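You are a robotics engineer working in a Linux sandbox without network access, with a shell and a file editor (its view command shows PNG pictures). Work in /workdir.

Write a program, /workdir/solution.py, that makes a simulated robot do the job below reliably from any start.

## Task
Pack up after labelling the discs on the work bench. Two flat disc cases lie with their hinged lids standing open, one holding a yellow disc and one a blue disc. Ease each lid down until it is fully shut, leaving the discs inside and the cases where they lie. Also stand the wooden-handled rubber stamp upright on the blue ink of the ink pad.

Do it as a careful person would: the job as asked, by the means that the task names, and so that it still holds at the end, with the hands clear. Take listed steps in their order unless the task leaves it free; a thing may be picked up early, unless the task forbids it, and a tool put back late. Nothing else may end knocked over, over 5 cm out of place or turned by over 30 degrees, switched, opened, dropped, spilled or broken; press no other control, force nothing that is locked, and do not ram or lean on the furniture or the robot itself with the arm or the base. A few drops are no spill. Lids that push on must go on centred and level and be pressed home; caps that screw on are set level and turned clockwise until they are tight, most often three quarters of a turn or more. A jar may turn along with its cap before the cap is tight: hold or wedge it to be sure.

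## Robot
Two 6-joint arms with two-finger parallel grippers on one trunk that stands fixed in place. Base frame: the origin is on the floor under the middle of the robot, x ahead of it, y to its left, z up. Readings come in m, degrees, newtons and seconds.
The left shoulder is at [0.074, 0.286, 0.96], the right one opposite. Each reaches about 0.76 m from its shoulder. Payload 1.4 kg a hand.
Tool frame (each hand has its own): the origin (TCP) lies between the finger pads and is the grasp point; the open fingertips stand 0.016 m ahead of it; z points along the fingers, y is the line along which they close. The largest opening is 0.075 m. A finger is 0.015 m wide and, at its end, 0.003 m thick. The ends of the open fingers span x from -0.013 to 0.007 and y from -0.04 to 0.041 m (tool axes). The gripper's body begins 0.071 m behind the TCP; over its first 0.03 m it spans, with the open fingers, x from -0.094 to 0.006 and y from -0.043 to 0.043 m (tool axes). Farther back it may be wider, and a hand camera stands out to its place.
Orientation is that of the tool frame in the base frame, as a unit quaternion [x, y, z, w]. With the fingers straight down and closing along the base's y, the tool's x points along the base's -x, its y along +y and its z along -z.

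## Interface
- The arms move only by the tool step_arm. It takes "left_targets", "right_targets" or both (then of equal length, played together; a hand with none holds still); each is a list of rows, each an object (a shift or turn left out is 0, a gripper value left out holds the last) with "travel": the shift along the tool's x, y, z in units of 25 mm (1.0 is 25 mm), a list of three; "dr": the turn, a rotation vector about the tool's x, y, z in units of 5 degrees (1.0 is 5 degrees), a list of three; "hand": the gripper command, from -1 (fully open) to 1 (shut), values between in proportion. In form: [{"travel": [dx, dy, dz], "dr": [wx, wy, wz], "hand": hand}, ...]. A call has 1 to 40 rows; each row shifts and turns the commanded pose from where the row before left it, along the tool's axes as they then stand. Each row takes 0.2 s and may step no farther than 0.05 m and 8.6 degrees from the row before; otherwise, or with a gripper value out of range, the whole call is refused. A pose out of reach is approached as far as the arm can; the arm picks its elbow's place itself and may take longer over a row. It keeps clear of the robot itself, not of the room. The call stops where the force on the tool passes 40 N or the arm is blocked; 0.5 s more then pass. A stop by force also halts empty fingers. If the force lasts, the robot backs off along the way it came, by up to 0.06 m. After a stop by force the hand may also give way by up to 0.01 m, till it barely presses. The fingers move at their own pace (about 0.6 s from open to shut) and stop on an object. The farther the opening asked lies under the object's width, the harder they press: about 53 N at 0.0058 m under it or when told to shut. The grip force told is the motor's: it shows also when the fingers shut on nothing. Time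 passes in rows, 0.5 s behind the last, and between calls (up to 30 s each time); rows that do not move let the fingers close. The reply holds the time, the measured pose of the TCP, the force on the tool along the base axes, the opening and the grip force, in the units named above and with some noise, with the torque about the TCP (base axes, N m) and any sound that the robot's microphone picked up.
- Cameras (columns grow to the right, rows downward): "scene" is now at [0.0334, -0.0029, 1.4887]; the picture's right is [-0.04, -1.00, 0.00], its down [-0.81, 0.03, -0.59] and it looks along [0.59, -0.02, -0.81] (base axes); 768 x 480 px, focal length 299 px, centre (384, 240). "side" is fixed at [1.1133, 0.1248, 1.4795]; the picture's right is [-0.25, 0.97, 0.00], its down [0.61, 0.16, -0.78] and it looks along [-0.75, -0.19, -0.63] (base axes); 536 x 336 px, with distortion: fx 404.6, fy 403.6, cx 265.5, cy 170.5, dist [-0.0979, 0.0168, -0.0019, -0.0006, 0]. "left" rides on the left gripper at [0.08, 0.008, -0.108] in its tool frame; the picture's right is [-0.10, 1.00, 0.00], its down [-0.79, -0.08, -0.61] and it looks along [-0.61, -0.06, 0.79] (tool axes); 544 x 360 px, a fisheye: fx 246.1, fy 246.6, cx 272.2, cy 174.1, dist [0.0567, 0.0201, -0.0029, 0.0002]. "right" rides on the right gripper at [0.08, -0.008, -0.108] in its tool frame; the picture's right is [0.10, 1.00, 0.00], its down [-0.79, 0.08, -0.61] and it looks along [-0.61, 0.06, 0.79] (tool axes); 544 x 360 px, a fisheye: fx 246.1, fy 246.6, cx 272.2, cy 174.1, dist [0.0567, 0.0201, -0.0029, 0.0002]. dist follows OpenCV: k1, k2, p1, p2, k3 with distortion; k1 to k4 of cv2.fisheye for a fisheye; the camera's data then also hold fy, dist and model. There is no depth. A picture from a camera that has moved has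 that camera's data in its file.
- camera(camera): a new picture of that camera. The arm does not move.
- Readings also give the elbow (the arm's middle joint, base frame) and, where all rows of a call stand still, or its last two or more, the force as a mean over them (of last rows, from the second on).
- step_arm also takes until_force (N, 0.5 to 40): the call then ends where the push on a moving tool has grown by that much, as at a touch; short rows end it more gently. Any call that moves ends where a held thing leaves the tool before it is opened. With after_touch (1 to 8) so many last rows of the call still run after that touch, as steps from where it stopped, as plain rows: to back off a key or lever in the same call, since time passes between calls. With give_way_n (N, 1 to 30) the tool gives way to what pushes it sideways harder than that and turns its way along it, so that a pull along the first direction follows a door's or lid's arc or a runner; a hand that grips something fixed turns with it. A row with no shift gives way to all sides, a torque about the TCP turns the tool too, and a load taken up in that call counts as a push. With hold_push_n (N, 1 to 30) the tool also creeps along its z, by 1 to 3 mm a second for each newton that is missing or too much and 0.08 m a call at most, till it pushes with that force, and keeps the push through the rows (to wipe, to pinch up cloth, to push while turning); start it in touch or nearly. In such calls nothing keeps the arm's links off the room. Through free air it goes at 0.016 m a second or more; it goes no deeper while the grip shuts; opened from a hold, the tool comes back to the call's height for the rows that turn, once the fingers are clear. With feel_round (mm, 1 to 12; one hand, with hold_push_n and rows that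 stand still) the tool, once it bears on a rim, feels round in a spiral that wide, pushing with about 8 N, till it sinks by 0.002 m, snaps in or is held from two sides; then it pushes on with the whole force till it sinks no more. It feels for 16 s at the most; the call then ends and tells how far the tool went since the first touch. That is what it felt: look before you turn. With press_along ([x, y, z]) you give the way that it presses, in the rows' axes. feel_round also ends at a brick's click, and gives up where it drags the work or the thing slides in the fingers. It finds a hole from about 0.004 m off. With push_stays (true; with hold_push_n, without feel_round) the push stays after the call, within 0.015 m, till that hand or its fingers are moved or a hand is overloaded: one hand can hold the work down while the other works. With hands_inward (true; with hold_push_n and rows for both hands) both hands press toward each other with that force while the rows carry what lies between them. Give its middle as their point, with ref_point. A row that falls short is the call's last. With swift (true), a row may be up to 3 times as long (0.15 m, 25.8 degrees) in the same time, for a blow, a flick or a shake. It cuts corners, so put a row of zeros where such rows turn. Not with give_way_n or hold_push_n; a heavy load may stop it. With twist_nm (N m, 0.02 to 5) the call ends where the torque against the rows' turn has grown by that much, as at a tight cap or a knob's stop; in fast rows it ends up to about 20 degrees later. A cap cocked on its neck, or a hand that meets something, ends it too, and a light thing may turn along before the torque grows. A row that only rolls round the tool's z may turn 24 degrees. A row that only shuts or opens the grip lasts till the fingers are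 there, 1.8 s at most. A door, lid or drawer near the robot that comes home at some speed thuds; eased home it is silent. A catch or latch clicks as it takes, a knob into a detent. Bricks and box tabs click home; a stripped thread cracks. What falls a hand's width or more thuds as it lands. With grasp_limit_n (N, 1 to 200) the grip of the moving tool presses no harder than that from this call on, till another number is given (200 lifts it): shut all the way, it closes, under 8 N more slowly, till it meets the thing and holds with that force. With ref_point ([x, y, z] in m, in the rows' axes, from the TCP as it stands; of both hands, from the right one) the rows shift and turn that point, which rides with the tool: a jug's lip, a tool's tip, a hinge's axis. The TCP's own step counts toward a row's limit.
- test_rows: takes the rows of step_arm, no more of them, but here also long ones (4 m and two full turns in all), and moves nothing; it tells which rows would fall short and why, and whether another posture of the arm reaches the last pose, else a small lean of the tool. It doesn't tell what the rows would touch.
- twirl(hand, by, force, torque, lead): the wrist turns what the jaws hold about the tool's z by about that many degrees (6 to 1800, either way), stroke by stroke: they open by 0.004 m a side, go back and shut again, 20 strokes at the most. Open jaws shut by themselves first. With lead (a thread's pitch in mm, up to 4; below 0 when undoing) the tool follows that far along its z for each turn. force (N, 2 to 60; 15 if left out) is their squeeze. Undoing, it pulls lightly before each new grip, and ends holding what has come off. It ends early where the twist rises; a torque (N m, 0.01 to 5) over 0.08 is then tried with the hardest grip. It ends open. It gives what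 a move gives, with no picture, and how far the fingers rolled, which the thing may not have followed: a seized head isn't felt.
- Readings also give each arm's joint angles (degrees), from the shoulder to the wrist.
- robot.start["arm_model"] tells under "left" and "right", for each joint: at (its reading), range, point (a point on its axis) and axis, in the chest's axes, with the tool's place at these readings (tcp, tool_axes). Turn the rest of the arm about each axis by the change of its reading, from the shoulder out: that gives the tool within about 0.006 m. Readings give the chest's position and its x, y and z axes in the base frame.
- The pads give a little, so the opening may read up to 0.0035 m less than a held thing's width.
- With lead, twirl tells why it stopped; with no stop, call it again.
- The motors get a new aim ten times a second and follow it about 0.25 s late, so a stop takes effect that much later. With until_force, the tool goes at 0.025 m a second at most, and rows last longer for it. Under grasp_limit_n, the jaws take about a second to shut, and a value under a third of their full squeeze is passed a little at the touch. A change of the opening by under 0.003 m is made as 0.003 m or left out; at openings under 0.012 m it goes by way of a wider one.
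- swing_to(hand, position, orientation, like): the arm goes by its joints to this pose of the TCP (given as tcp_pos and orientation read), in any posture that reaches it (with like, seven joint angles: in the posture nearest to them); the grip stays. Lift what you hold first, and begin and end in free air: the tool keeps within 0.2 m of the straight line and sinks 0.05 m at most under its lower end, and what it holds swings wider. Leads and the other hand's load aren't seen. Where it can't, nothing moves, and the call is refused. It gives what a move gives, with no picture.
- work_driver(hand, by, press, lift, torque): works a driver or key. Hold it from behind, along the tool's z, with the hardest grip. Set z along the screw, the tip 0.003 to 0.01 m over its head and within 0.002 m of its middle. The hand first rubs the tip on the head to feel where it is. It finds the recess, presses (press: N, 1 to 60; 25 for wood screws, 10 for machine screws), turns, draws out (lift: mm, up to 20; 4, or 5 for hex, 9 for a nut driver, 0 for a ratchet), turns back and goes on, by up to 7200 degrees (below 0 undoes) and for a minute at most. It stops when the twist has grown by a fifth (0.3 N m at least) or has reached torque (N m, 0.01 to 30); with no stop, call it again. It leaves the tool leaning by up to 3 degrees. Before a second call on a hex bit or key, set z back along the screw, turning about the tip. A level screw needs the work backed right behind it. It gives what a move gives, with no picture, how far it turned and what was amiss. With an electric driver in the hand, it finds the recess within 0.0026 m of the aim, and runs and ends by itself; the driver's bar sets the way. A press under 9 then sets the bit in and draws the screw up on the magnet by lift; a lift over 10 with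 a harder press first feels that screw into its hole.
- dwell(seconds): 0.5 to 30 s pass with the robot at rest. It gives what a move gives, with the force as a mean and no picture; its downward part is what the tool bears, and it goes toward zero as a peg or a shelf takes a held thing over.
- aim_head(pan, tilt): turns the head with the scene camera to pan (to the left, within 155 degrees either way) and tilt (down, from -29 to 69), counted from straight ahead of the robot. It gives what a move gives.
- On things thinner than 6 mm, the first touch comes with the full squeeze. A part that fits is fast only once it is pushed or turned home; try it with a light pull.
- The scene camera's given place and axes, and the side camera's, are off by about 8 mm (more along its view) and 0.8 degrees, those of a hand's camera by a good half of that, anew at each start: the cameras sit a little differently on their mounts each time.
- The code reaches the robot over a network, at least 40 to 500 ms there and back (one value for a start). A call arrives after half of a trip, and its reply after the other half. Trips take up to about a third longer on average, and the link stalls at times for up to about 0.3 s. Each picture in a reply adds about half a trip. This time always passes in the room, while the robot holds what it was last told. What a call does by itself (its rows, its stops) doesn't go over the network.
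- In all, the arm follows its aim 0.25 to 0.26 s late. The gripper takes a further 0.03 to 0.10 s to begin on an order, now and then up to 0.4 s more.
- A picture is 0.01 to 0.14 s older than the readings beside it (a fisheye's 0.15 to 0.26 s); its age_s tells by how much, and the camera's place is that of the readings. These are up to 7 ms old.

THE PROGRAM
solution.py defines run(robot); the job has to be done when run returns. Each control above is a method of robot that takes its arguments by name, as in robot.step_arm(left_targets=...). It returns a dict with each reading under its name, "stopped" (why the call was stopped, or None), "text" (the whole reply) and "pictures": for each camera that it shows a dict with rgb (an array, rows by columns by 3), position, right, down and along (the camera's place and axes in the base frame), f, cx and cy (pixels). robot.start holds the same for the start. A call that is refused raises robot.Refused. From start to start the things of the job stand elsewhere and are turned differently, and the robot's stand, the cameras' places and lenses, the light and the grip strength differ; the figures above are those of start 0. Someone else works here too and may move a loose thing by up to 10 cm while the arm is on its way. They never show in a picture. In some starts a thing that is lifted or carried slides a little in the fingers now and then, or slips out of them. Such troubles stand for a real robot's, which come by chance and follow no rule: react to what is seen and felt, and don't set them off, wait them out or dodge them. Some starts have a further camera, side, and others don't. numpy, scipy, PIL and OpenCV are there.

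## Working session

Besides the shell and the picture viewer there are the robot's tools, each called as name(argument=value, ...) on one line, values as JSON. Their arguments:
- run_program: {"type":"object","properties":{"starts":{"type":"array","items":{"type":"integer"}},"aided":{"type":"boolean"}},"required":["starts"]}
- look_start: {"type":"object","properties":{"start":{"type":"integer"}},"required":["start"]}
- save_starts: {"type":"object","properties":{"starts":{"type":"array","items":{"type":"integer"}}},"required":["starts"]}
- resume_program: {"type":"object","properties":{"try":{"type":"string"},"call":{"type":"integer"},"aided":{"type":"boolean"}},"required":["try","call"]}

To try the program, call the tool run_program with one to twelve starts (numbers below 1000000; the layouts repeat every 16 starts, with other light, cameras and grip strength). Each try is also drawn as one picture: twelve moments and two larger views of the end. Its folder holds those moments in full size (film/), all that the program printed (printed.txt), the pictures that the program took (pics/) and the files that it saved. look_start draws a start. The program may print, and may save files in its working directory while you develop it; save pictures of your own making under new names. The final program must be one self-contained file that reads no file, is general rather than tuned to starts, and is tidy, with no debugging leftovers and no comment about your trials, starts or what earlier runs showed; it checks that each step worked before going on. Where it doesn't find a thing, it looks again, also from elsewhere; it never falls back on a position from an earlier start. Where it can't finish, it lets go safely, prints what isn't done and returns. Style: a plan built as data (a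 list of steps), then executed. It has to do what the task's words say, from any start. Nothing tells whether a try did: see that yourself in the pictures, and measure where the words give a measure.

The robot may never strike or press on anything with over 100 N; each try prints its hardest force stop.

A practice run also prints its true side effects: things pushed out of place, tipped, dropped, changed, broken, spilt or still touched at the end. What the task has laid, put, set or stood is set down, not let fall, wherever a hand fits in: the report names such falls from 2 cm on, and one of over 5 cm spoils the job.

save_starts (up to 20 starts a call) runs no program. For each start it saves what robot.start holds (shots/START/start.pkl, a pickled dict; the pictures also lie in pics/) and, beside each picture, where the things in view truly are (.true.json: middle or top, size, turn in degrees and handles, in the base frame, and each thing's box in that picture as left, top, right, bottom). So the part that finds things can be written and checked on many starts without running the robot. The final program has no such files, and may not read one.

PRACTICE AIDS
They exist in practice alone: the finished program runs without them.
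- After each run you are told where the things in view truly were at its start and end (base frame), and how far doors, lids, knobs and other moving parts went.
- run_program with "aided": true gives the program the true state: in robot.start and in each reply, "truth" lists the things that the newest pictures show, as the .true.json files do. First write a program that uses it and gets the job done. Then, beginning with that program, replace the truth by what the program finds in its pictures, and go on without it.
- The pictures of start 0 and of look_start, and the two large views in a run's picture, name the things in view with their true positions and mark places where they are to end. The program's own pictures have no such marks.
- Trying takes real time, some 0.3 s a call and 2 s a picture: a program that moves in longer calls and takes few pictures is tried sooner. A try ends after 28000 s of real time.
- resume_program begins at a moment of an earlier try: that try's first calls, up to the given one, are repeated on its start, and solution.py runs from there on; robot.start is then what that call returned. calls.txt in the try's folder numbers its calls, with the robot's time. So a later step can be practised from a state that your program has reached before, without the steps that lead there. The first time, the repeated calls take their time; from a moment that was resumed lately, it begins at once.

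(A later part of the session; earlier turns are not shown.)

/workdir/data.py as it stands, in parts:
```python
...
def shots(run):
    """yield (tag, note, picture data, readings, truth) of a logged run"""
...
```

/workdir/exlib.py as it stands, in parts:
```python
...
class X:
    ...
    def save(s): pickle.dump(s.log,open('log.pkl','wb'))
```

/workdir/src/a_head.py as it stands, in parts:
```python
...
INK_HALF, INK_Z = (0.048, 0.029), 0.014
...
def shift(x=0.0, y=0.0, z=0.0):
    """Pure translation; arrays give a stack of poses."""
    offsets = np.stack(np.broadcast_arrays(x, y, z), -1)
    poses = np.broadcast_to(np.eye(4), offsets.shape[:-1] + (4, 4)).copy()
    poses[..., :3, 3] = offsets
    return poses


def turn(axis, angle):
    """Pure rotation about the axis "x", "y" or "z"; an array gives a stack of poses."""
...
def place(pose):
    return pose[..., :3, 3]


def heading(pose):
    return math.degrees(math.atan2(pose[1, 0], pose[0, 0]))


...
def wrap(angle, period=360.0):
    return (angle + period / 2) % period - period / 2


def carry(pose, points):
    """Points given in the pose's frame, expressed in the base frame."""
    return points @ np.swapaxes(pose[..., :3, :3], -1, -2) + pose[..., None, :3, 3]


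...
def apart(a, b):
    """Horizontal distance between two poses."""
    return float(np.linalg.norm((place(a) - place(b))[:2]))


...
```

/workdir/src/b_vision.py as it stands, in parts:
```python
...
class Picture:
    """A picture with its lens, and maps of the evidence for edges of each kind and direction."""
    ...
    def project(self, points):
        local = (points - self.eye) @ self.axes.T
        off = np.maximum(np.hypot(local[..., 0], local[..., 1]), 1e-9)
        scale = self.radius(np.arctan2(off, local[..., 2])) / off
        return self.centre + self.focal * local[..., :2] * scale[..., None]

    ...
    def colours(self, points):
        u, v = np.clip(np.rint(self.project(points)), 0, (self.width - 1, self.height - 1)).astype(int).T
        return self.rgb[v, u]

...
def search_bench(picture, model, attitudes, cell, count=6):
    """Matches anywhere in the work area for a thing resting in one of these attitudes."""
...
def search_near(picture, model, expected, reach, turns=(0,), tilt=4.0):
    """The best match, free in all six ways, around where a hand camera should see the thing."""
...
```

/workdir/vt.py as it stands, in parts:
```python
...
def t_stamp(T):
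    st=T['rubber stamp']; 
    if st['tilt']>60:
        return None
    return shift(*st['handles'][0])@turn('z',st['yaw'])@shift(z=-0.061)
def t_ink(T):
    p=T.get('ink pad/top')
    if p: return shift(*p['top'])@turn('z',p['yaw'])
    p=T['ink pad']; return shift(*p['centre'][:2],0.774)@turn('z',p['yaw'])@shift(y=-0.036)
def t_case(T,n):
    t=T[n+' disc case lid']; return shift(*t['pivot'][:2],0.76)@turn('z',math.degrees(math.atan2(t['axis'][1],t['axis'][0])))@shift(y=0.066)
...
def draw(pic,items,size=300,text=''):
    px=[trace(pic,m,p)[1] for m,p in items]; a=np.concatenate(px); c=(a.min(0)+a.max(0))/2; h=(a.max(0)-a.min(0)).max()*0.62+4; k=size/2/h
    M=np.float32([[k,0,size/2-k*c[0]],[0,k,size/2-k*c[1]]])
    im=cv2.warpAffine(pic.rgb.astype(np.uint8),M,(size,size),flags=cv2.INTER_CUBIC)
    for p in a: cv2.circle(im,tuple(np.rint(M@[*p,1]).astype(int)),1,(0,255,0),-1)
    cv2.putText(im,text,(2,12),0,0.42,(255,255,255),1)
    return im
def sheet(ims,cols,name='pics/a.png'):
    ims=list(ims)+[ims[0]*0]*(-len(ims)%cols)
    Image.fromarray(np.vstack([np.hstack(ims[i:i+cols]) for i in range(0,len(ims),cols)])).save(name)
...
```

```bash
cd /workdir && cat src/e_aided.py src/x_log.py data.py vt.py v1.py t_plan.py
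```

```text
np.set_printoptions(precision=1,suppress=True,linewidth=200)
def run(robot):
    OUT=open('rep.txt','w')
    link=Link(robot); arms=[Arm(link,s) for s in('left','right')]
    def stamp_():
        st=robot.T['rubber stamp']; return shift(*st['centre'][:2],st['foot_top_z'][0])@turn('z',st['yaw'])
    def ink_():
        p=robot.T.get('ink pad/top')
        if p: return shift(*p['top'])@turn('z',p['yaw'])
        p=robot.T['ink pad']; return shift(*p['centre'][:2],0.774)@turn('z',p['yaw'])@shift(y=-0.036)
    def case_(n):
        t=robot.T[n+' disc case lid']; return shift(*t['pivot'][:2],0.76)@turn('z',math.degrees(math.atan2(t['axis'][1],t['axis'][0])))@shift(y=0.066)
    def shot(tag,cam,**k): robot.note(tag,**k); link.picture(cam)
    def rep(tag,arm):
        st=robot.T['rubber stamp']; k=np.array(st['handles'][0]); e=(np.linalg.inv(arm.pose)@[*k,1])[:3]*1000
        print(tag,file=OUT,end=' '); print(link.readings['time_s'],'knob_in_tool',e,'tilt',st['tilt'],'foot',st['foot_top_z'][0],'gap',arm.gap,'lag',(place(arm.pose)-place(arm.aim))*1000,'F',link.readings[arm.side+'_force'],link.sounds,'el',link.readings[arm.side+'_joint angles'][3],file=OUT,flush=True); link.sounds=[]
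    for a in arms: a.park()
    link.call('aim_head',pan=0,tilt=55)
    shot('survey','scene')
    for n in('mix','backup'):
        case=case_(n)
        push=plan_push(arms,case,[(stamp_(),STAMP_BOX),(ink_(),PAD_BOX)]); arm=push.arm
        path=push_path(case,push.attitude)
        arm.travel(shift(z=0.09)@path[0],opening=0.0); shot('lid_hover',arm.side,case=n); shot('lid_hover_s','scene',case=n)
        arm.move([path[0]]*2,step=0.02); shot('lid_start',arm.side,case=n)
        arm.move(path[1:],step=0.007); arm.move([arm.aim]*3); shot('lid_end',arm.side,case=n)
        print(n,robot.T[n+' disc case lid']['now'],link.sounds); link.sounds=[]
        arm.park(); shot('survey','scene')
    stamp,ink=stamp_(),ink_()
    ob=[(case_(n),CASE_BOX) for n in('mix','backup')]+[(ink,PAD_BOX)]
    t=plan_transfer(arms,stamp,[(ink@turn('z',f+d),(d/6)**2) for f in(0,180) for d in(-6,0,6)],ob); arm=t.arm
    arm.travel(shift(z=0.05)@backed_off(stamp@t.grasp,STAND_OFF),opening=FULL_OPENING); shot('pre0',arm.side); shot('pre0_s','scene')
    for d in (STAND_OFF,0.03,0.0):
        if apart(stamp_(),stamp)>0.005: print('STAMP MOVED',1000*(place(stamp_())-place(stamp)),d); arm.park(); return
        arm.reach(backed_off(stamp@t.grasp,d)); shot('pre',arm.side,d=d); rep('pre',arm)
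    arm.grip(0.0,grasp_limit_n=45); rep('grip',arm); shot('held',arm.side)
    arm.reach(at_height(stamp,CARRY_HEIGHT)@t.grasp,tolerance=0.003,step=0.008); shot('lifted',arm.side); rep('lifted',arm)
    over=at_height(t.target,CARRY_HEIGHT)
    way=between(at_height(stamp,CARRY_HEIGHT),over,0.015,4)@t.grasp
    n=len(way); k=max(0,n-6)
    if k: arm.move(way[:k]); rep('before0',arm)
    arm.move([arm.aim]); shot('before',arm.side); rep('before',arm)
    if apart(ink_(),ink)>0.005: print('INK MOVED',1000*(place(ink_())-place(ink))); return
    arm.move(way[k:]); rep('over0',arm); arm.reach(over@t.grasp); shot('over',arm.side); shot('over_s','scene'); rep('over',arm)
    if arm.gap<0.015: print('LOST'); arm.park(); shot('lost','scene'); return
    for i in range(12):
        z=arm.pose[2,3]
        arm.move([shift(z=-0.004)@arm.aim]*2)
        if arm.pose[2,3]-arm.aim[2,3]>0.016: break
    shot('down',arm.side); rep('down',arm)
    arm.grip(FULL_OPENING); rep('open',arm); shot('open',arm.side)
    arm.move([backed_off(arm.aim,STAND_OFF)]*2,step=0.012); shot('after',arm.side)
    arm.park(); shot('final','scene')
    print('end',(np.linalg.inv(ink_())@stamp_())[:3,3]*1000,wrap(heading(stamp_())-heading(ink_()),180),robot.T['rubber stamp']['tilt'])

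# ==== development wrapper (not part of the solution)
import pickle as _pickle, traceback as _tb
class _Rec:
    def __init__(s, robot):
        s._r=robot; s.start=robot.start; s.Refused=robot.Refused; s.log=[('start',{},robot.start)]; s.T={}; s._see(robot.start)
    def _see(s,r):
        for t in r.get('truth',[]) or []:
            s.T[t['name']+('/top' if 'top' in t else '')]=t
    def __getattr__(s,n):
        f=getattr(s._r,n)
        def g(**k):
            r=f(**k); s.log.append((n,k,r)); s._see(r); return r
        return g
    def note(s,tag,**k): s.log.append(('note',dict(tag=tag,**k),{}))
_run=run
def run(robot):
    rec=_Rec(robot)
    try: _run(rec)
    finally: _pickle.dump(rec.log,open('log.pkl','wb'))
import pickle,glob,numpy as np
def shots(run):
    """yield (tag, note, picture data, readings, truth) of a logged run"""
    L=pickle.load(open(run+'/log.pkl','rb')); T={}; rd={}; note=None; out=[]
    for n,k,r in L:
        if n=='note': note=k; continue
        for t in r.get('truth',[]) or []: T[t['name']+('/top' if 'top' in t else '')]=t
        rd.update({a:b for a,b in r.items() if a.startswith(('left_','right_','time'))})
        if n=='camera':
            out.append(dict(tag=note['tag'] if note else None,note=note,cam=k['camera'],pic=r['pictures'][k['camera']],rd=dict(rd),T=dict(T),run=run)); note=None
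    return out
import time,sys,json,glob,pickle
from data import *
from PIL import Image
exec(''.join(open(f'src/{f}.py').read() for f in('a_head','b_vision','c_arm','d_plan')))
np.set_printoptions(precision=1,suppress=True,linewidth=200)
def t_stamp(T):
    st=T['rubber stamp']; 
    if st['tilt']>60:
        return None
    return shift(*st['handles'][0])@turn('z',st['yaw'])@shift(z=-0.061)
def t_ink(T):
    p=T.get('ink pad/top')
    if p: return shift(*p['top'])@turn('z',p['yaw'])
    p=T['ink pad']; return shift(*p['centre'][:2],0.774)@turn('z',p['yaw'])@shift(y=-0.036)
def t_case(T,n):
    t=T[n+' disc case lid']; return shift(*t['pivot'][:2],0.76)@turn('z',math.degrees(math.atan2(t['axis'][1],t['axis'][0])))@shift(y=0.066)
def toolpose(s,side=None):
    side=side or s['cam']; P=shift(*s['rd'][side+'_tcp_pos']); P[:3,:3]=Rotation.from_quat(s['rd'][side+'_orientation']).as_matrix(); return P
def draw(pic,items,size=300,text=''):
    px=[trace(pic,m,p)[1] for m,p in items]; a=np.concatenate(px); c=(a.min(0)+a.max(0))/2; h=(a.max(0)-a.min(0)).max()*0.62+4; k=size/2/h
    M=np.float32([[k,0,size/2-k*c[0]],[0,k,size/2-k*c[1]]])
    im=cv2.warpAffine(pic.rgb.astype(np.uint8),M,(size,size),flags=cv2.INTER_CUBIC)
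    for p in a: cv2.circle(im,tuple(np.rint(M@[*p,1]).astype(int)),1,(0,255,0),-1)
    cv2.putText(im,text,(2,12),0,0.42,(255,255,255),1)
    return im
def sheet(ims,cols,name='pics/a.png'):
    ims=list(ims)+[ims[0]*0]*(-len(ims)%cols)
    Image.fromarray(np.vstack([np.hstack(ims[i:i+cols]) for i in range(0,len(ims),cols)])).save(name)
def rv(A,B): return Rotation.from_matrix(A[:3,:3]@B[:3,:3].T).as_rotvec(degrees=True)
from vt import *
ims=[]
for run in sorted(glob.glob('runs/009_*')):
    for s in shots(run):
        if s['tag']=='pre' and s['note']['d'] in(0.075,0.0) or s['tag']=='lifted':
            tr=t_stamp(s['T'])
            if tr is None: continue
            pic=Picture(s['pic']); t=time.time()
            m=search_near(pic,STAMP,shift(0.01,-0.01,0.003)@tr@turn('z',7),0.025,(-12,0,12))
            kit=place(np.linalg.inv(toolpose(s))@m.pose@shift(z=0.061))*1000
            print(run[-7:],s['tag'],'%.2f'%m.score,'kit',kit,'err',1000*place(m.pose@shift(z=.061))-1000*place(tr@shift(z=.061)),rv(m.pose,tr),'%.1fs'%(time.time()-t))
            ims.append(draw(pic,[(STAMP,m.pose)],260,run[-7:]+' %.2f'%m.score))
sheet(ims,6)
import pickle,json,glob,numpy as np,time
exec(''.join(open(f'src/{f}.py').read() for f in('a_head','c_arm','d_plan')))
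np.set_printoptions(precision=0,suppress=True,linewidth=200)
class R: pass
def truth(s):
    T={}
    for f in glob.glob(f'shots/{s}/pics/*.true.json'):
        for t in json.load(open(f))['things']: T[t['name']]=t
    st=T['rubber stamp']; stamp=shift(*st['centre'][:2],0.76)@turn('z',st['yaw'])
    p=T['ink pad']; ink=shift(*p['top'])@turn('z',p['yaw']) if 'top' in p else shift(*p['centre'][:2],0.774)@turn('z',p['yaw'])@shift(y=-0.036)
    cs=[shift(T[n]['pivot'][0],T[n]['pivot'][1]+0.066,0.76) for n in('mix disc case lid','backup disc case lid')]
    return stamp,ink,cs
if __name__=='__main__':
  for s in range(16):
    r=R(); r.start=pickle.load(open(f'shots/{s}/start.pkl','rb')); l=Link(r); arms=[Arm(l,x) for x in('left','right')]
    stamp,ink,cs=truth(s)
    o=f'{s:2d} '
    for c in cs:
        p=plan_push(arms,c,[(stamp,STAMP_BOX),(ink,PAD_BOX)]); z=p.attitude[:3,2]
        o+=f'{p.arm.side[0]} az {np.degrees(np.arctan2(z[1],z[0])):.0f} t {np.degrees(np.arccos(-z[2])):.0f} | '
    ob=[(c,CASE_BOX) for c in cs]+[(ink,PAD_BOX)]
    t=plan_transfer(arms,stamp,[(ink@turn('z',f+d),(d/6)**2) for f in(0,180) for d in(-6,0,6)],ob)
    if t is None: print(o,None); continue
    a,b=stamp@t.grasp,t.target@t.grasp
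    print(o,t.arm.side[0],f'cost {t.cost:.1f} tilt {np.degrees(np.arccos(-t.grasp[2,2])):.0f} d {wrap(heading(t.target)-heading(ink),180):.0f}',t.arm.joints(a),t.arm.joints(b),1000*clearance(np.array([a,b]),0.075,ob))
```

```bash
cd /workdir && cat > v0.py <<'E'
from vt import *
S=shots('runs/009_start3')
print([(s['tag'],s['cam']) for s in S])
Image.fromarray(S[0]['pic']['rgb']).resize((1536,960),Image.BICUBIC).save('pics/a.png')
print({k:v for k,v in S[0]['pic'].items() if k!='rgb'})
for k,v in S[0]['T'].items(): print(k,v)
E
python3 v0.py; ls runs shots/0 shots/0/pics
```

```text
[('survey', 'scene'), ('lid_hover', 'right'), ('lid_hover_s', 'scene'), ('lid_start', 'right'), ('lid_end', 'right'), ('survey', 'scene'), ('lid_hover', 'left'), ('lid_hover_s', 'scene'), ('lid_start', 'left'), ('lid_end', 'left'), ('survey', 'scene'), ('pre0', 'left'), ('pre0_s', 'scene'), ('pre', 'left'), ('pre', 'left'), ('pre', 'left'), ('held', 'left'), ('lifted', 'left'), ('before', 'left'), ('over', 'left'), ('over_s', 'scene'), ('down', 'left'), ('open', 'left'), ('after', 'left'), ('final', 'scene')]
{'position': array([0. , 0. , 1.5]), 'right': array([ 0., -1.,  0.]), 'down': array([-0.8, -0. , -0.6]), 'along': array([ 0.6,  0. , -0.8]), 'f': 358.2, 'cx': 384.0, 'cy': 240.0, 'age_s': 0.047}
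mix disc case lid {'name': 'mix disc case lid', 'centre': [0.5, -0.247, 0.833], 'handles': [[0.5, -0.258, 0.894]], 'moves': 'turns', 'axis': [1.0, 0.0, 0.0], 'pivot': [0.5, -0.236, 0.77], 'now': 100.0, 'shut_open': [0.0, 170.0]}
backup disc case lid {'name': 'backup disc case lid', 'centre': [0.5, 0.103, 0.833], 'handles': [[0.5, 0.092, 0.894]], 'moves': 'turns', 'axis': [1.0, 0.0, 0.0], 'pivot': [0.5, 0.114, 0.77], 'now': 100.0, 'shut_open': [0.0, 170.0]}
rubber stamp {'name': 'rubber stamp', 'centre': [0.323, 0.107, 0.799], 'size': [0.062, 0.032, 0.078], 'yaw': -92.0, 'tilt': 0, 'foot_top_z': [0.76, 0.838], 'handles': [[0.323, 0.107, 0.821]]}
ink pad/top {'name': 'ink pad', 'top': [0.573, -0.011, 0.774], 'size': [0.096, 0.058], 'yaw': -89.0}
backup disc case {'name': 'backup disc case', 'centre': [0.5, 0.172, 0.764], 'size': [0.125, 0.142, 0.008], 'yaw': -180.0, 'tilt': 0, 'foot_top_z': [0.76, 0.768]}
backup disc {'name': 'backup disc', 'centre': [0.5, 0.18, 0.765], 'size': [0.12, 0.12, 0.001], 'yaw': -180.0, 'tilt': 0, 'foot_top_z': [0.764, 0.765]}
ink pad {'name': 'ink pad', 'centre': [0.609, -0.01, 0.768], 'size': [0.11, 0.144, 0.016], 'yaw': -89.0, 'tilt': 0, 'foot_top_z': [0.76, 0.776]}
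mix disc case {'name': 'mix disc case', 'centre': [0.5, -0.178, 0.764], 'size': [0.125, 0.142, 0.008], 'yaw': -180.0, 'tilt': 0, 'foot_top_z': [0.76, 0.768]}
mix disc {'name': 'mix disc', 'centre': [0.5, -0.17, 0.765], 'size': [0.12, 0.12, 0.001], 'yaw': -180.0, 'tilt': 0, 'foot_top_z': [0.764, 0.765]}
track sheet {'name': 'track sheet', 'centre': [0.58, 0.44, 0.76], 'size': [0.148, 0.105, 0.0], 'yaw': -86.0, 'tilt': 0, 'foot_top_z': [0.76, 0.76]}
runs:
002_start0
003_start0
004_start0
004_start1
004_start4
004_start8
005_start14
006_start3
006_start6
007_start6
008_start6
009_start1
009_start10
009_start12
009_start2
009_start3
009_start4
009_start5
009_start7

shots/0:
pics
start.pkl

shots/0/pics:
000_left.json
000_left.png
000_left.true.json
000_right.json
000_right.png
000_right.true.json
000_scene.json
000_scene.png
000_scene.true.json
000_side.json
000_side.png
000_side.true.json
```

View /workdir/pics/a.png

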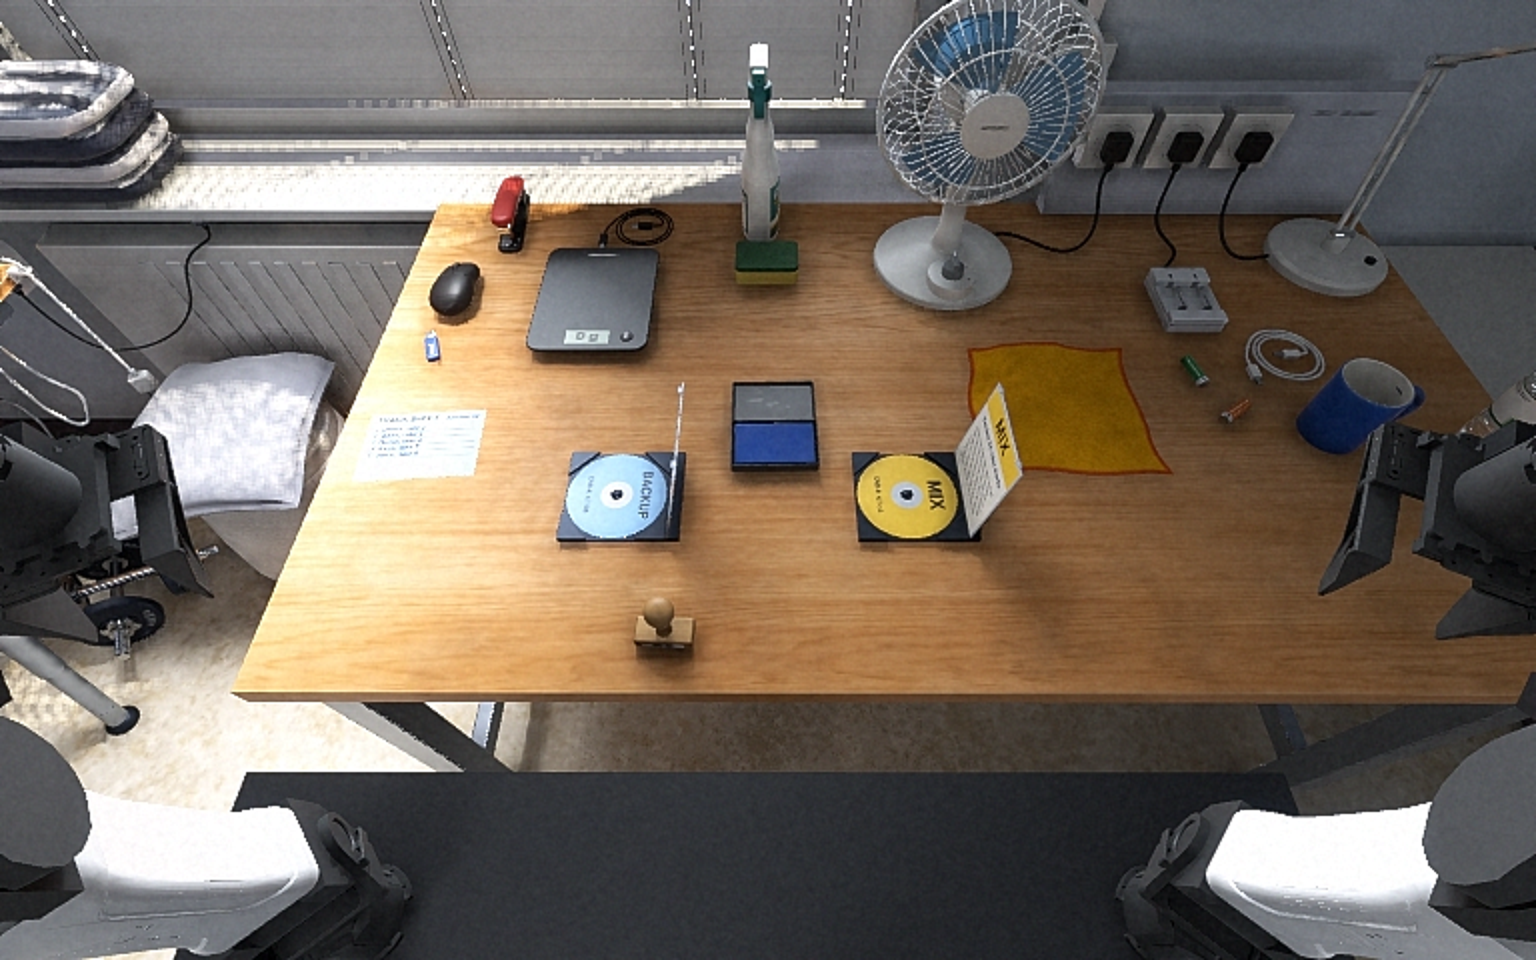

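```bash
cd /workdir && cat > v2.py <<'E'
from vt import *
def allscene():
    for s in range(16):
        st=pickle.load(open(f'shots/{s}/start.pkl','rb')); T={}
        for f in glob.glob(f'shots/{s}/pics/*.true.json'):
            for t in json.load(open(f))['things']: T[t['name']+('/top' if 'top' in t else '')]=t
        yield dict(name=f's{s}',pic=st['pictures']['scene'],T=T)
    for run in sorted(glob.glob('runs/009_*')):
        s=shots(run)[0]; s['name']=run[-7:]; yield s
if __name__=='__main__':
  ims=[]
  for s in allscene():
    pic=Picture(s['pic']); T=s['T']; t=time.time()
    ms=search_bench(pic,STAMP,turn('z',np.arange(0,180,12.)),0.1); t1=time.time()
    tr=t_stamp(T); m=ms[0]; oth=[x.score for x in ms if apart(x.pose,m.pose)>0.03]
    o=f"{s['name']} stamp {m.score:.2f} {max(oth,default=0):.2f} {1000*(place(m.pose)-place(tr))[:2]} {wrap(heading(m.pose)-heading(tr),180):.0f} {t1-t:.1f}s"
    ims.append(draw(pic,[(STAMP,m.pose)],150,s['name']))
    ms=search_bench(pic,INK,shift(z=INK_Z)@turn('z',np.arange(0,180,8.)),0.12); t2=time.time()
    tr=t_ink(T); m=ms[0]; oth=[x.score for x in ms if apart(x.pose,m.pose)>0.05]
    o+=f" | ink {m.score:.2f} {max(oth,default=0):.2f} {1000*(place(m.pose)-place(tr))[:2]} {wrap(heading(m.pose)-heading(tr),180):.0f} {t2-t1:.1f}s"
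    ims.append(draw(pic,[(INK,m.pose)],150,s['name']))
    ms=search_bench(pic,DISC,[np.eye(4)],0.08,count=12); t3=time.time()
    u=[]
    for m in ms:
        if all(apart(m.pose,x.pose)>0.05 for x in u): u.append(m)
    for m in u[:3]:
        e=min((place(m.pose)-place(t_case(T,n)) for n in('mix','backup')),key=np.linalg.norm)
        o+=f" | d {m.score:.2f} {1000*e[:2]}"
    print(o,f'{t3-t2:.1f}s')
  sheet(ims,10)
E
python3 v2.py
```

```text
s0 stamp 0.44 0.37 [2.1 7.7] -2 1.3s | ink 0.79 0.00 [-2.9  9.7] 0 0.6s | d 0.88 [0.4 9. ] | d 0.32 [393.9 -59.4] | d 0.30 [362.4 187.9] 0.3s
s1 stamp 0.38 0.00 [-8.2 -1.9] 24 1.1s | ink 0.74 0.00 [-10.8  -3.8] 0 0.7s | d 0.88 [-10.5  -3.8] | d 0.30 [375.1  86.8] | d 0.28 [357.7 -72.2] 0.3s
s2 stamp 0.41 0.00 [11.9 -3.4] -0 1.1s | ink 0.72 0.00 [ 8.7 -8.7] -0 0.6s | d 0.81 [ 9.4 -4.9] | d 0.32 [ 187.3 -164. ] | d 0.29 [-295.7  126.4] 0.2s
s3 stamp 0.47 0.00 [14.2  6.9] -1 1.1s | ink 0.69 0.00 [15.   4.3] -1 0.7s | d 0.90 [14.4  5.1] | d 0.34 [14.4  6.6] | d 0.29 [190.2 205.4] 0.3s
s4 stamp 0.48 0.00 [ 6.4 -1.3] -1 1.2s | ink 0.73 0.00 [ 9.6 -6.3] 0 0.7s | d 0.88 [ 6.4 -5.6] | d 0.74 [ 7.6 -2.5] | d 0.27 [218.5 164.2] 0.4s
s5 stamp 0.39 0.00 [4.  0.1] 2 1.3s | ink 0.75 0.00 [-1.   0.1] -1 0.7s | d 0.91 [ 1.8 -0.5] | d 0.34 [179.9 -11.9] | d 0.27 [-123.7   25.1] 0.3s
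s6 stamp 0.39 0.00 [2.2 6.1] 1 1.5s | ink 0.76 0.00 [-4.9  8.2] 1 0.9s | d 0.91 [0.1 9.1] | d 0.31 [ 296.1 -161.3] | d 0.30 [  6.1 150.7] 0.4s
s7 stamp 0.44 0.00 [-8.9  0.2] 0 1.5s | ink 0.84 0.00 [-14.8  -0.9] -0 0.8s | d 0.88 [-11.3   2.3] | d 0.51 [-9.9 -3.1] | d 0.27 [289.2  45.5] 0.4s
s8 stamp 0.50 0.00 [ 4.  -1.6] 0 1.6s | ink 0.73 0.00 [ 2.3 -1.6] 0 0.8s | d 0.93 [ 3.9 -0.8] | d 0.25 [-121.5   13.4] | d 0.25 [165.3 -48.7] 0.3s
s9 stamp 0.45 0.37 [12.1 -6.4] 5 1.3s | ink 0.73 0.00 [16.6 -3.2] 2 0.8s | d 0.87 [13.7 -7.3] | d 0.33 [179.7 -62.4] | d 0.29 [311.4 169.6] 0.4s
s10 stamp 0.47 0.37 [-1.9 -1.9] 5 1.3s | ink 0.71 0.00 [-3.4 -2.4] -1 0.8s | d 0.94 [-3.6 -1.1] | d 0.26 [ 167.  -132.1] | d 0.26 [-257.4   62.6] 0.4s
s11 stamp 0.44 0.00 [-2.1  9.3] -3 1.5s | ink 0.74 0.00 [-8.5 16. ] 1 0.9s | d 0.87 [-2.2 15. ] | d 0.51 [-7.9 10. ] | d 0.27 [284.7  65.4] 0.4s
s12 stamp 0.41 0.34 [13.1 -0.3] -1 1.7s | ink 0.74 0.00 [13.7 -2.8] -0 0.8s | d 0.88 [11.6 -0.6] | d 0.41 [11.8 -0.6] | d 0.25 [242.9 -10. ] 0.3s
s13 stamp 0.40 0.35 [ 4.7 -7.7] -10 1.6s | ink 0.74 0.00 [ 1.4 -1.6] -0 1.0s | d 0.89 [ 1.9 -0.6] | d 0.35 [293.1 125. ] | d 0.28 [-196.8  -17.5] 0.4s
s14 stamp 0.38 0.00 [-5.7 -1.9] -0 1.7s | ink 0.73 0.00 [-6.5 -2.3] -0 0.9s | d 0.91 [-7.7 -3.7] | d 0.32 [366.6 158.9] | d 0.28 [-152.1   -4.5] 0.4s
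s15 stamp 0.41 0.35 [6.  8.6] 6 1.8s | ink 0.71 0.00 [-4.  13.5] 0 1.0s | d 0.84 [ 2.9 13.9] | d 0.28 [160.  -30.1] | d 0.26 [-121.3   17.7] 0.4s
_start1 stamp 0.43 0.31 [-7.  -8.3] -1 1.6s | ink 0.73 0.00 [ -5.8 -10.5] 1 0.8s | d 0.91 [-8.5 -6.7] | d 0.88 [ -7.2 -10.9] | d 0.38 [293.8  40.5] 0.4s
start10 stamp 0.50 0.00 [-0.5 -2. ] 5 1.5s | ink 0.75 0.00 [-2.4 -1.2] -1 0.9s | d 0.95 [-2.8 -0.4] | d 0.91 [-1.3 -2.8] | d 0.24 [299.6  44.6] 0.4s
start12 stamp 0.46 0.40 [12.3 -2.6] -2 1.6s | ink 0.71 0.00 [13.1 -4.7] -1 1.0s | d 0.89 [11.8 -2.8] | d 0.87 [12.6 -3.3] | d 0.22 [  69.8 -161.5] 0.4s
_start2 stamp 0.40 0.00 [10.8  1.3] -1 1.5s | ink 0.73 0.00 [ 8.  -4.5] -0 0.8s | d 0.82 [7.9 0. ] | d 0.77 [10.9 -0.8] | d 0.39 [316.2  45.5] 0.4s
_start3 stamp 0.44 0.40 [14.8  5. ] -1 1.6s | ink 0.73 0.00 [16.3  6.2] -1 0.9s | d 0.91 [15.9  3.3] | d 0.89 [15.1  5.1] | d 0.28 [319.6  55.7] 0.4s
_start4 stamp 0.47 0.00 [ 7.7 -2. ] 2 1.5s | ink 0.67 0.00 [ 9.8 -6.9] 1 0.9s | d 0.90 [ 8.7 -2.3] | d 0.88 [ 7.1 -6.3] | d 0.26 [303.8 154.4] 0.4s
_start5 stamp 0.42 0.00 [2.7 1.6] 6 1.5s | ink 0.77 0.00 [0.3 1.4] -1 0.8s | d 0.90 [ 2.  -0.1] | d 0.87 [ 4.1 -0.4] | d 0.26 [237.2 -51.5] 0.4s
_start7 stamp 0.44 0.00 [-7.1 -0.7] -2 1.5s | ink 0.83 0.00 [-13.6  -0.9] 0 0.9s | d 0.88 [-9.3  2.1] | d 0.84 [-8.7 -3.3] | d 0.26 [  26.9 -140.8] 0.4s
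```

```bash
cd /workdir && cat > v3.py <<'E'
from v2 import *
ims=[]
for s in allscene():
    pic=Picture(s['pic']); T=s['T']
    ms=search_bench(pic,STAMP,turn('z',np.arange(0,180,12.)),0.1,count=30)
    m=ms[0]; oth=[x for x in ms if apart(x.pose,m.pose)>0.03]
    ims.append(draw(pic,[(STAMP,m.pose)],190,s['name']+' %.2f'%m.score))
    if oth: ims.append(draw(pic,[(STAMP,oth[0].pose)],190,'F %.2f %.2f %.2f'%(oth[0].score,*place(oth[0].pose)[:2])))
    else: ims.append(ims[-1]*0)
sheet(ims,8)
E
python3 v3.py
```

```text
(no output)
```

View /workdir/pics/a.png

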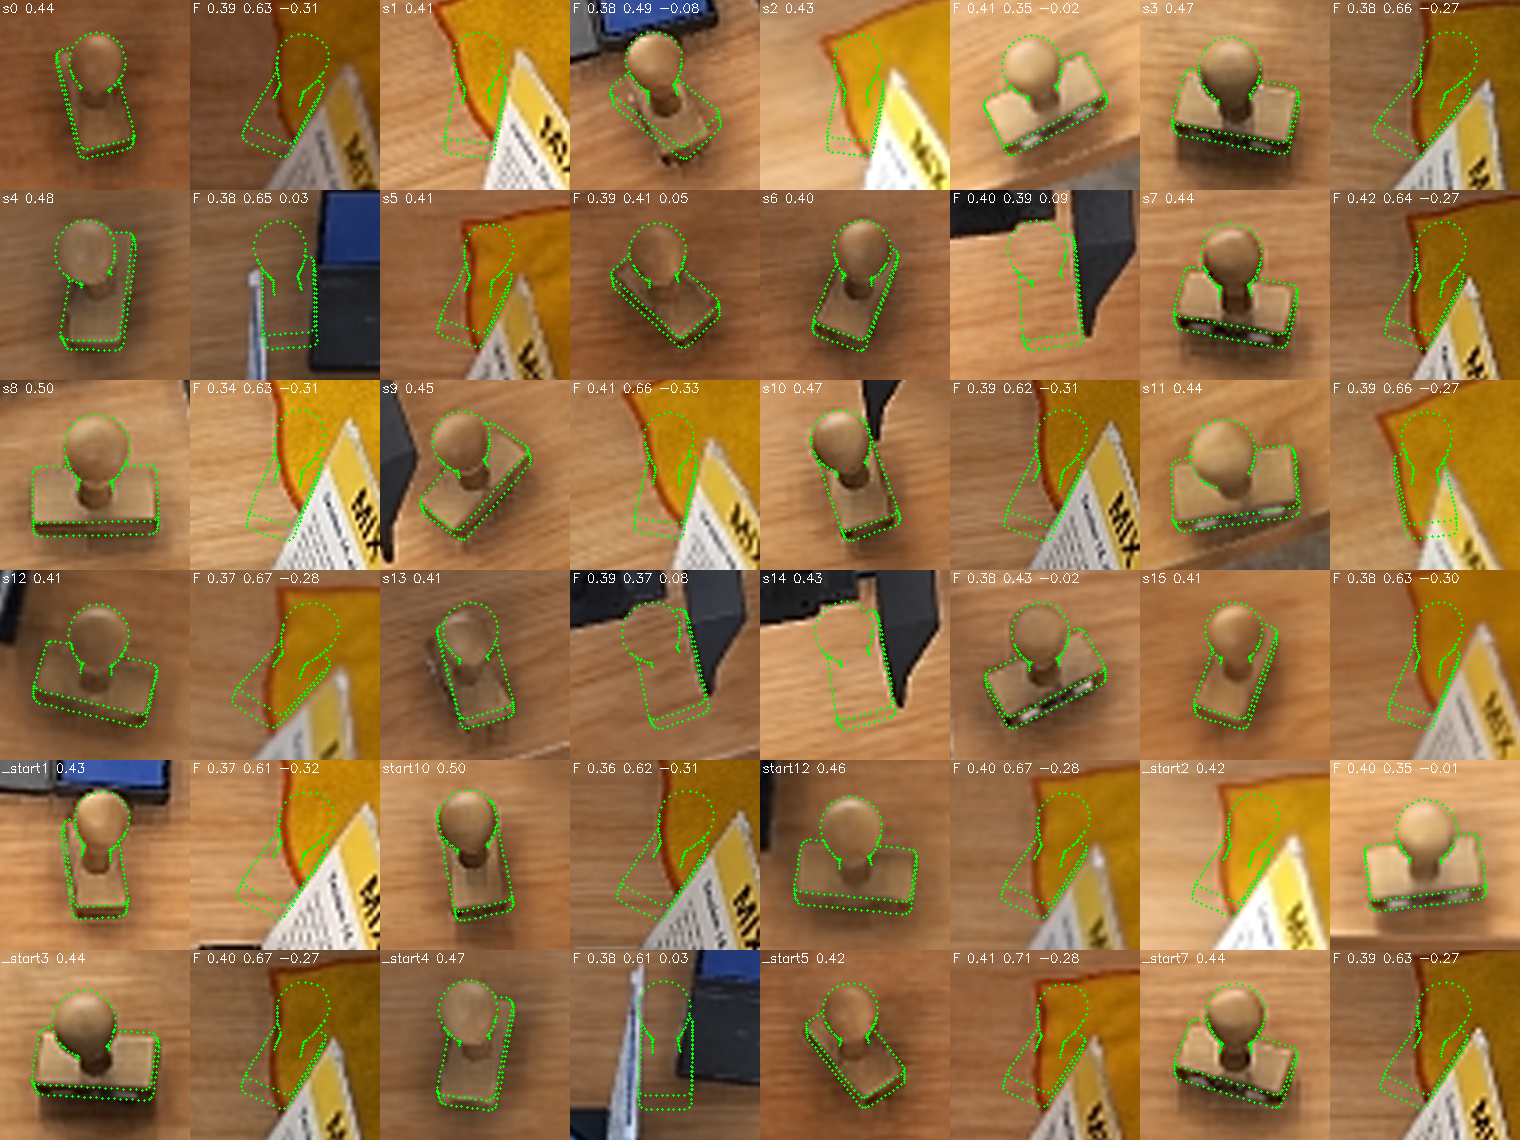

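```bash
cd /workdir && cat > v4.py <<'E'
from v2 import *
np.set_printoptions(precision=2,suppress=True,linewidth=200)
def chroma(c): 
    c=np.log(c+8); return np.stack([c[...,1]-c[...,0],c[...,2]-c[...,1]],-1)
g=np.stack(np.meshgrid(np.arange(.28,.8,.01),np.arange(-.42,.42,.01),[.76]),-1).reshape(-1,3)
ims=[]
for s in allscene():
    pic=Picture(s['pic']); T=s['T']
    tr=t_stamp(T)
    m=search_near(pic,STAMP,tr,0.015)
    ms=search_bench(pic,STAMP,turn('z',np.arange(0,180,12.)),0.1,count=30); m=[x for x in ms if apart(x.pose,tr)<0.03][0]
    top=np.array([(x,y,.017) for x in(-.026,-.022,-.018,.018,.022,.026) for y in(-.011,-.005,0,.005,.011)])
    kn=np.array([(x,y,.0615) for x in(-.008,-.004,0,.004,.008) for y in(-.008,-.004,0,.004,.008)])
    ring=np.array([(.07*np.cos(a),.07*np.sin(a),0) for a in np.arange(0,6.3,.1)])
    B=np.median(chroma(pic.colours(g)),0)
    a,b,c=[np.median(chroma(pic.colours(carry(m.pose,p))),0)-B for p in(top,kn,ring)]
    print(s['name'],'bench',B,'top',a,'knob',b,'ring',c,np.median(pic.colours(carry(m.pose,top)),0))
    C=chroma(cv2.GaussianBlur(pic.rgb,(0,0),1.0))-B
    im=np.clip(np.dstack([128+C[...,0]*700,128+C[...,0]*700,128+C[...,1]*300]),0,255).astype(np.uint8)
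    c=pic.project(np.array([.5,0,.76])).astype(int)
    ims.append(im[c[1]-110:c[1]+130,c[0]-190:c[0]+190])
sheet(ims[:20],4)
E
python3 v4.py
```

```text
s0 bench [-0.39 -0.42] top [ 0.04 -0.01] knob [ 0.02 -0.  ] ring [-0.06 -0.07] [127.   86.5  52.5]
s1 bench [-0.28 -0.37] top [-0.03 -0.03] knob [-0.01 -0.03] ring [-0.06 -0.04] [149.  106.   68.5]
s2 bench [-0.12 -0.25] top [-0.05 -0.02] knob [-0.07 -0.1 ] ring [-0.14 -0.13] [218.  184.  138.5]
s3 bench [-0.27 -0.36] top [0.08 0.04] knob [ 0.03 -0.01] ring [-0.03 -0.05] [181. 148. 105.]
s4 bench [-0.28 -0.33] top [ 0.04 -0.01] knob [0.03 0.01] ring [-0.05 -0.05] [128.5  98.   67. ]
s5 bench [-0.39 -0.44] top [0.05 0.02] knob [0.03 0.  ] ring [-0.04 -0.03] [115.5  81.   51. ]
s6 bench [-0.24 -0.32] top [-0.05 -0.04] knob [-0.06 -0.06] ring [-0.14 -0.11] [131.5  95.   65. ]
s7 bench [-0.3  -0.39] top [0.07 0.06] knob [ 0.02 -0.03] ring [-0.02 -0.04] [187.5 147.5 103.5]
s8 bench [-0.23 -0.34] top [0.02 0.01] knob [-0.06 -0.05] ring [-0.07 -0.07] [177. 142. 101.]
s9 bench [-0.24 -0.35] top [-0.01  0.  ] knob [-0.06 -0.03] ring [-0.09 -0.08] [164.  125.5  85. ]
s10 bench [-0.26 -0.34] top [-0.01 -0.05] knob [-0.01 -0.05] ring [-0.06 -0.08] [140.5 101.5  67. ]
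s11 bench [-0.27 -0.41] top [0.04 0.  ] knob [ 0.04 -0.  ] ring [-0.03 -0.07] [178.5 142.   90.5]
s12 bench [-0.32 -0.41] top [0.04 0.01] knob [ 0.01 -0.01] ring [-0.04 -0.04] [119.5  89.5  58. ]
s13 bench [-0.25 -0.29] top [-0.   -0.04] knob [-0.03 -0.05] ring [-0.09 -0.08] [124.  95.  66.]
s14 bench [-0.25 -0.33] top [0.01 0.03] knob [-0.02 -0.04] ring [-0.06 -0.05] [159. 123.  89.]
s15 bench [-0.34 -0.44] top [ 0.02 -0.02] knob [ 0.03 -0.01] ring [-0.05 -0.09] [159.  115.   69.5]
_start1 bench [-0.3 -0.4] top [ 0.02 -0.02] knob [ 0.01 -0.02] ring [-0.02 -0.02] [176. 131.  83.]
start10 bench [-0.3  -0.37] top [ 0.02 -0.02] knob [ 0.02 -0.03] ring [-0.03 -0.05] [141.  103.5  69. ]
start12 bench [-0.33 -0.42] top [0.05 0.02] knob [ 0.03 -0.  ] ring [-0.03 -0.02] [135.5 101.5  65.5]
_start2 bench [-0.2  -0.28] top [0.03 0.  ] knob [ 0.   -0.07] ring [-0.06 -0.1 ] [216.5 181.  133.5]
_start3 bench [-0.28 -0.37] top [0.08 0.06] knob [ 0.04 -0.  ] ring [-0.02 -0.04] [177.  143.  102.5]
_start4 bench [-0.29 -0.34] top [0.04 0.  ] knob [0.06 0.03] ring [-0.03 -0.03] [131. 100.  68.]
_start5 bench [-0.4  -0.45] top [0.06 0.02] knob [0.06 0.03] ring [-0.03 -0.02] [134.5  93.   58. ]
_start7 bench [-0.31 -0.4 ] top [0.08 0.08] knob [0.04 0.  ] ring [-0.01 -0.03] [193. 153. 109.]
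```

View /workdir/pics/a.png

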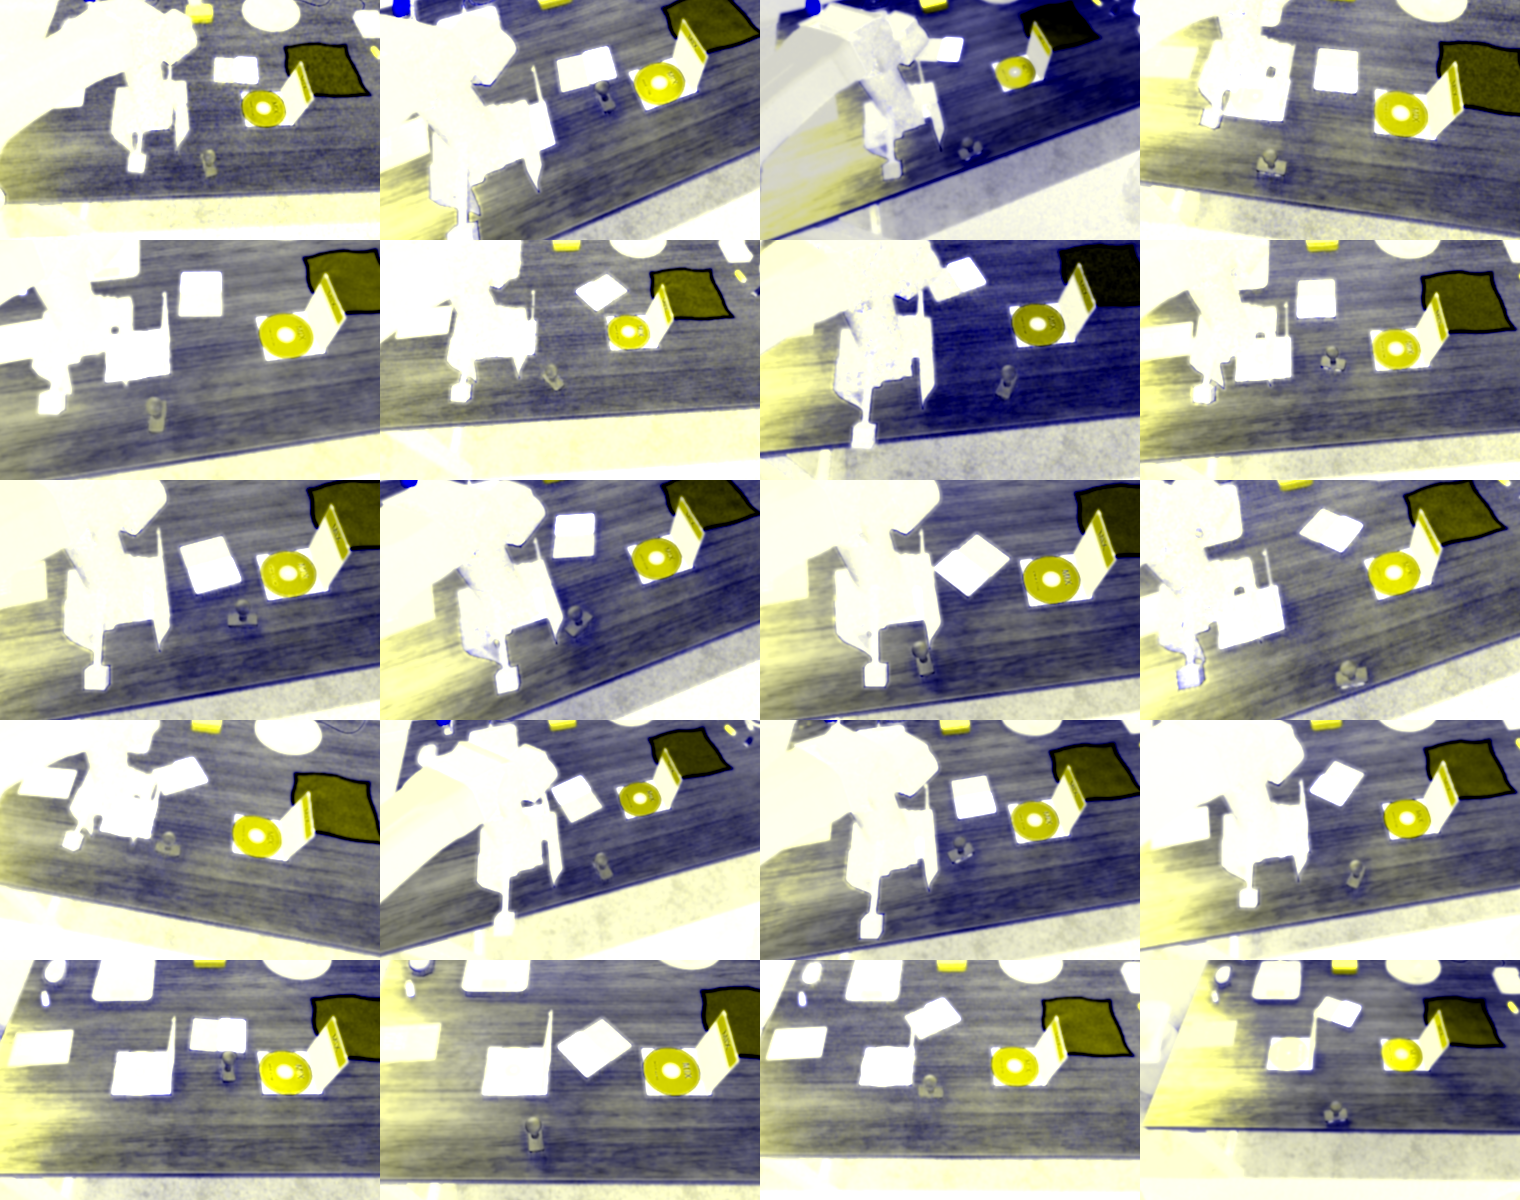

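save_starts(starts=[100,101,102,103,104,105,106,107,108,109,110,111,112,113,114,115,116,117,118,119])

```text
shots/100: start.pkl, pics/000_scene.true.json, pics/000_right.true.json, pics/000_left.true.json, pics/000_side.true.json
shots/101: start.pkl, pics/000_scene.true.json, pics/000_right.true.json, pics/000_left.true.json, pics/000_side.true.json
shots/102: start.pkl, pics/000_scene.true.json, pics/000_right.true.json, pics/000_left.true.json, pics/000_side.true.json
shots/103: start.pkl, pics/000_scene.true.json, pics/000_right.true.json, pics/000_left.true.json, pics/000_side.true.json
shots/104: start.pkl, pics/000_scene.true.json, pics/000_right.true.json, pics/000_left.true.json, pics/000_side.true.json
shots/105: start.pkl, pics/000_scene.true.json, pics/000_right.true.json, pics/000_left.true.json, pics/000_side.true.json
shots/106: start.pkl, pics/000_scene.true.json, pics/000_right.true.json, pics/000_left.true.json, pics/000_side.true.json
shots/107: start.pkl, pics/000_scene.true.json, pics/000_right.true.json, pics/000_left.true.json, pics/000_side.true.json
shots/108: start.pkl, pics/000_scene.true.json, pics/000_right.true.json, pics/000_left.true.json, pics/000_side.true.json
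shots/109: start.pkl, pics/000_scene.true.json, pics/000_right.true.json, pics/000_left.true.json, pics/000_side.true.json
shots/110: start.pkl, pics/000_scene.true.json, pics/000_right.true.json, pics/000_left.true.json, pics/000_side.true.json
shots/111: start.pkl, pics/000_scene.true.json, pics/000_right.true.json, pics/000_left.true.json, pics/000_side.true.json
shots/112: start.pkl, pics/000_scene.true.json, pics/000_right.true.json, pics/000_left.true.json, pics/000_side.true.json
shots/113: start.pkl, pics/000_scene.true.json, pics/000_right.true.json, pics/000_left.true.json, pics/000_side.true.json
shots/114: start.pkl, pics/000_scene.true.json, pics/000_right.true.json, pics/000_left.true.json, pics/000_side.true.json
shots/115: start.pkl, pics/000_scene.true.json, pics/000_right.true.json, pics/000_left.true.json, pics/000_side.true.json
shots/116: start.pkl, pics/000_scene.true.json, pics/000_right.true.json, pics/000_left.true.json, pics/000_side.true.json
shots/117: start.pkl, pics/000_scene.true.json, pics/000_right.true.json, pics/000_left.true.json, pics/000_side.true.json
shots/118: start.pkl, pics/000_scene.true.json, pics/000_right.true.json, pics/000_left.true.json, pics/000_side.true.json
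shots/119: start.pkl, pics/000_scene.true.json, pics/000_right.true.json, pics/000_left.true.json, pics/000_side.true.json
```

save_starts(starts=[120,121,122,123,124,125,126,127,128,129,130,131,132,133,134,135,136,137,138,139])

```text
shots/120: start.pkl, pics/000_scene.true.json, pics/000_right.true.json, pics/000_left.true.json, pics/000_side.true.json
shots/121: start.pkl, pics/000_scene.true.json, pics/000_right.true.json, pics/000_left.true.json, pics/000_side.true.json
shots/122: start.pkl, pics/000_scene.true.json, pics/000_right.true.json, pics/000_left.true.json, pics/000_side.true.json
shots/123: start.pkl, pics/000_scene.true.json, pics/000_right.true.json, pics/000_left.true.json, pics/000_side.true.json
shots/124: start.pkl, pics/000_scene.true.json, pics/000_right.true.json, pics/000_left.true.json, pics/000_side.true.json
shots/125: start.pkl, pics/000_scene.true.json, pics/000_right.true.json, pics/000_left.true.json, pics/000_side.true.json
shots/126: start.pkl, pics/000_scene.true.json, pics/000_right.true.json, pics/000_left.true.json, pics/000_side.true.json
shots/127: start.pkl, pics/000_scene.true.json, pics/000_right.true.json, pics/000_left.true.json, pics/000_side.true.json
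shots/128: start.pkl, pics/000_scene.true.json, pics/000_right.true.json, pics/000_left.true.json, pics/000_side.true.json
shots/129: start.pkl, pics/000_scene.true.json, pics/000_right.true.json, pics/000_left.true.json, pics/000_side.true.json
shots/130: start.pkl, pics/000_scene.true.json, pics/000_right.true.json, pics/000_left.true.json, pics/000_side.true.json
shots/131: start.pkl, pics/000_scene.true.json, pics/000_right.true.json, pics/000_left.true.json, pics/000_side.true.json
shots/132: start.pkl, pics/000_scene.true.json, pics/000_right.true.json, pics/000_left.true.json, pics/000_side.true.json
shots/133: start.pkl, pics/000_scene.true.json, pics/000_right.true.json, pics/000_left.true.json, pics/000_side.true.json
shots/134: start.pkl, pics/000_scene.true.json, pics/000_right.true.json, pics/000_left.true.json, pics/000_side.true.json
shots/135: start.pkl, pics/000_scene.true.json, pics/000_right.true.json, pics/000_left.true.json, pics/000_side.true.json
shots/136: start.pkl, pics/000_scene.true.json, pics/000_right.true.json, pics/000_left.true.json, pics/000_side.true.json
shots/137: start.pkl, pics/000_scene.true.json, pics/000_right.true.json, pics/000_left.true.json, pics/000_side.true.json
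shots/138: start.pkl, pics/000_scene.true.json, pics/000_right.true.json, pics/000_left.true.json, pics/000_side.true.json
shots/139: start.pkl, pics/000_scene.true.json, pics/000_right.true.json, pics/000_left.true.json, pics/000_side.true.json
```

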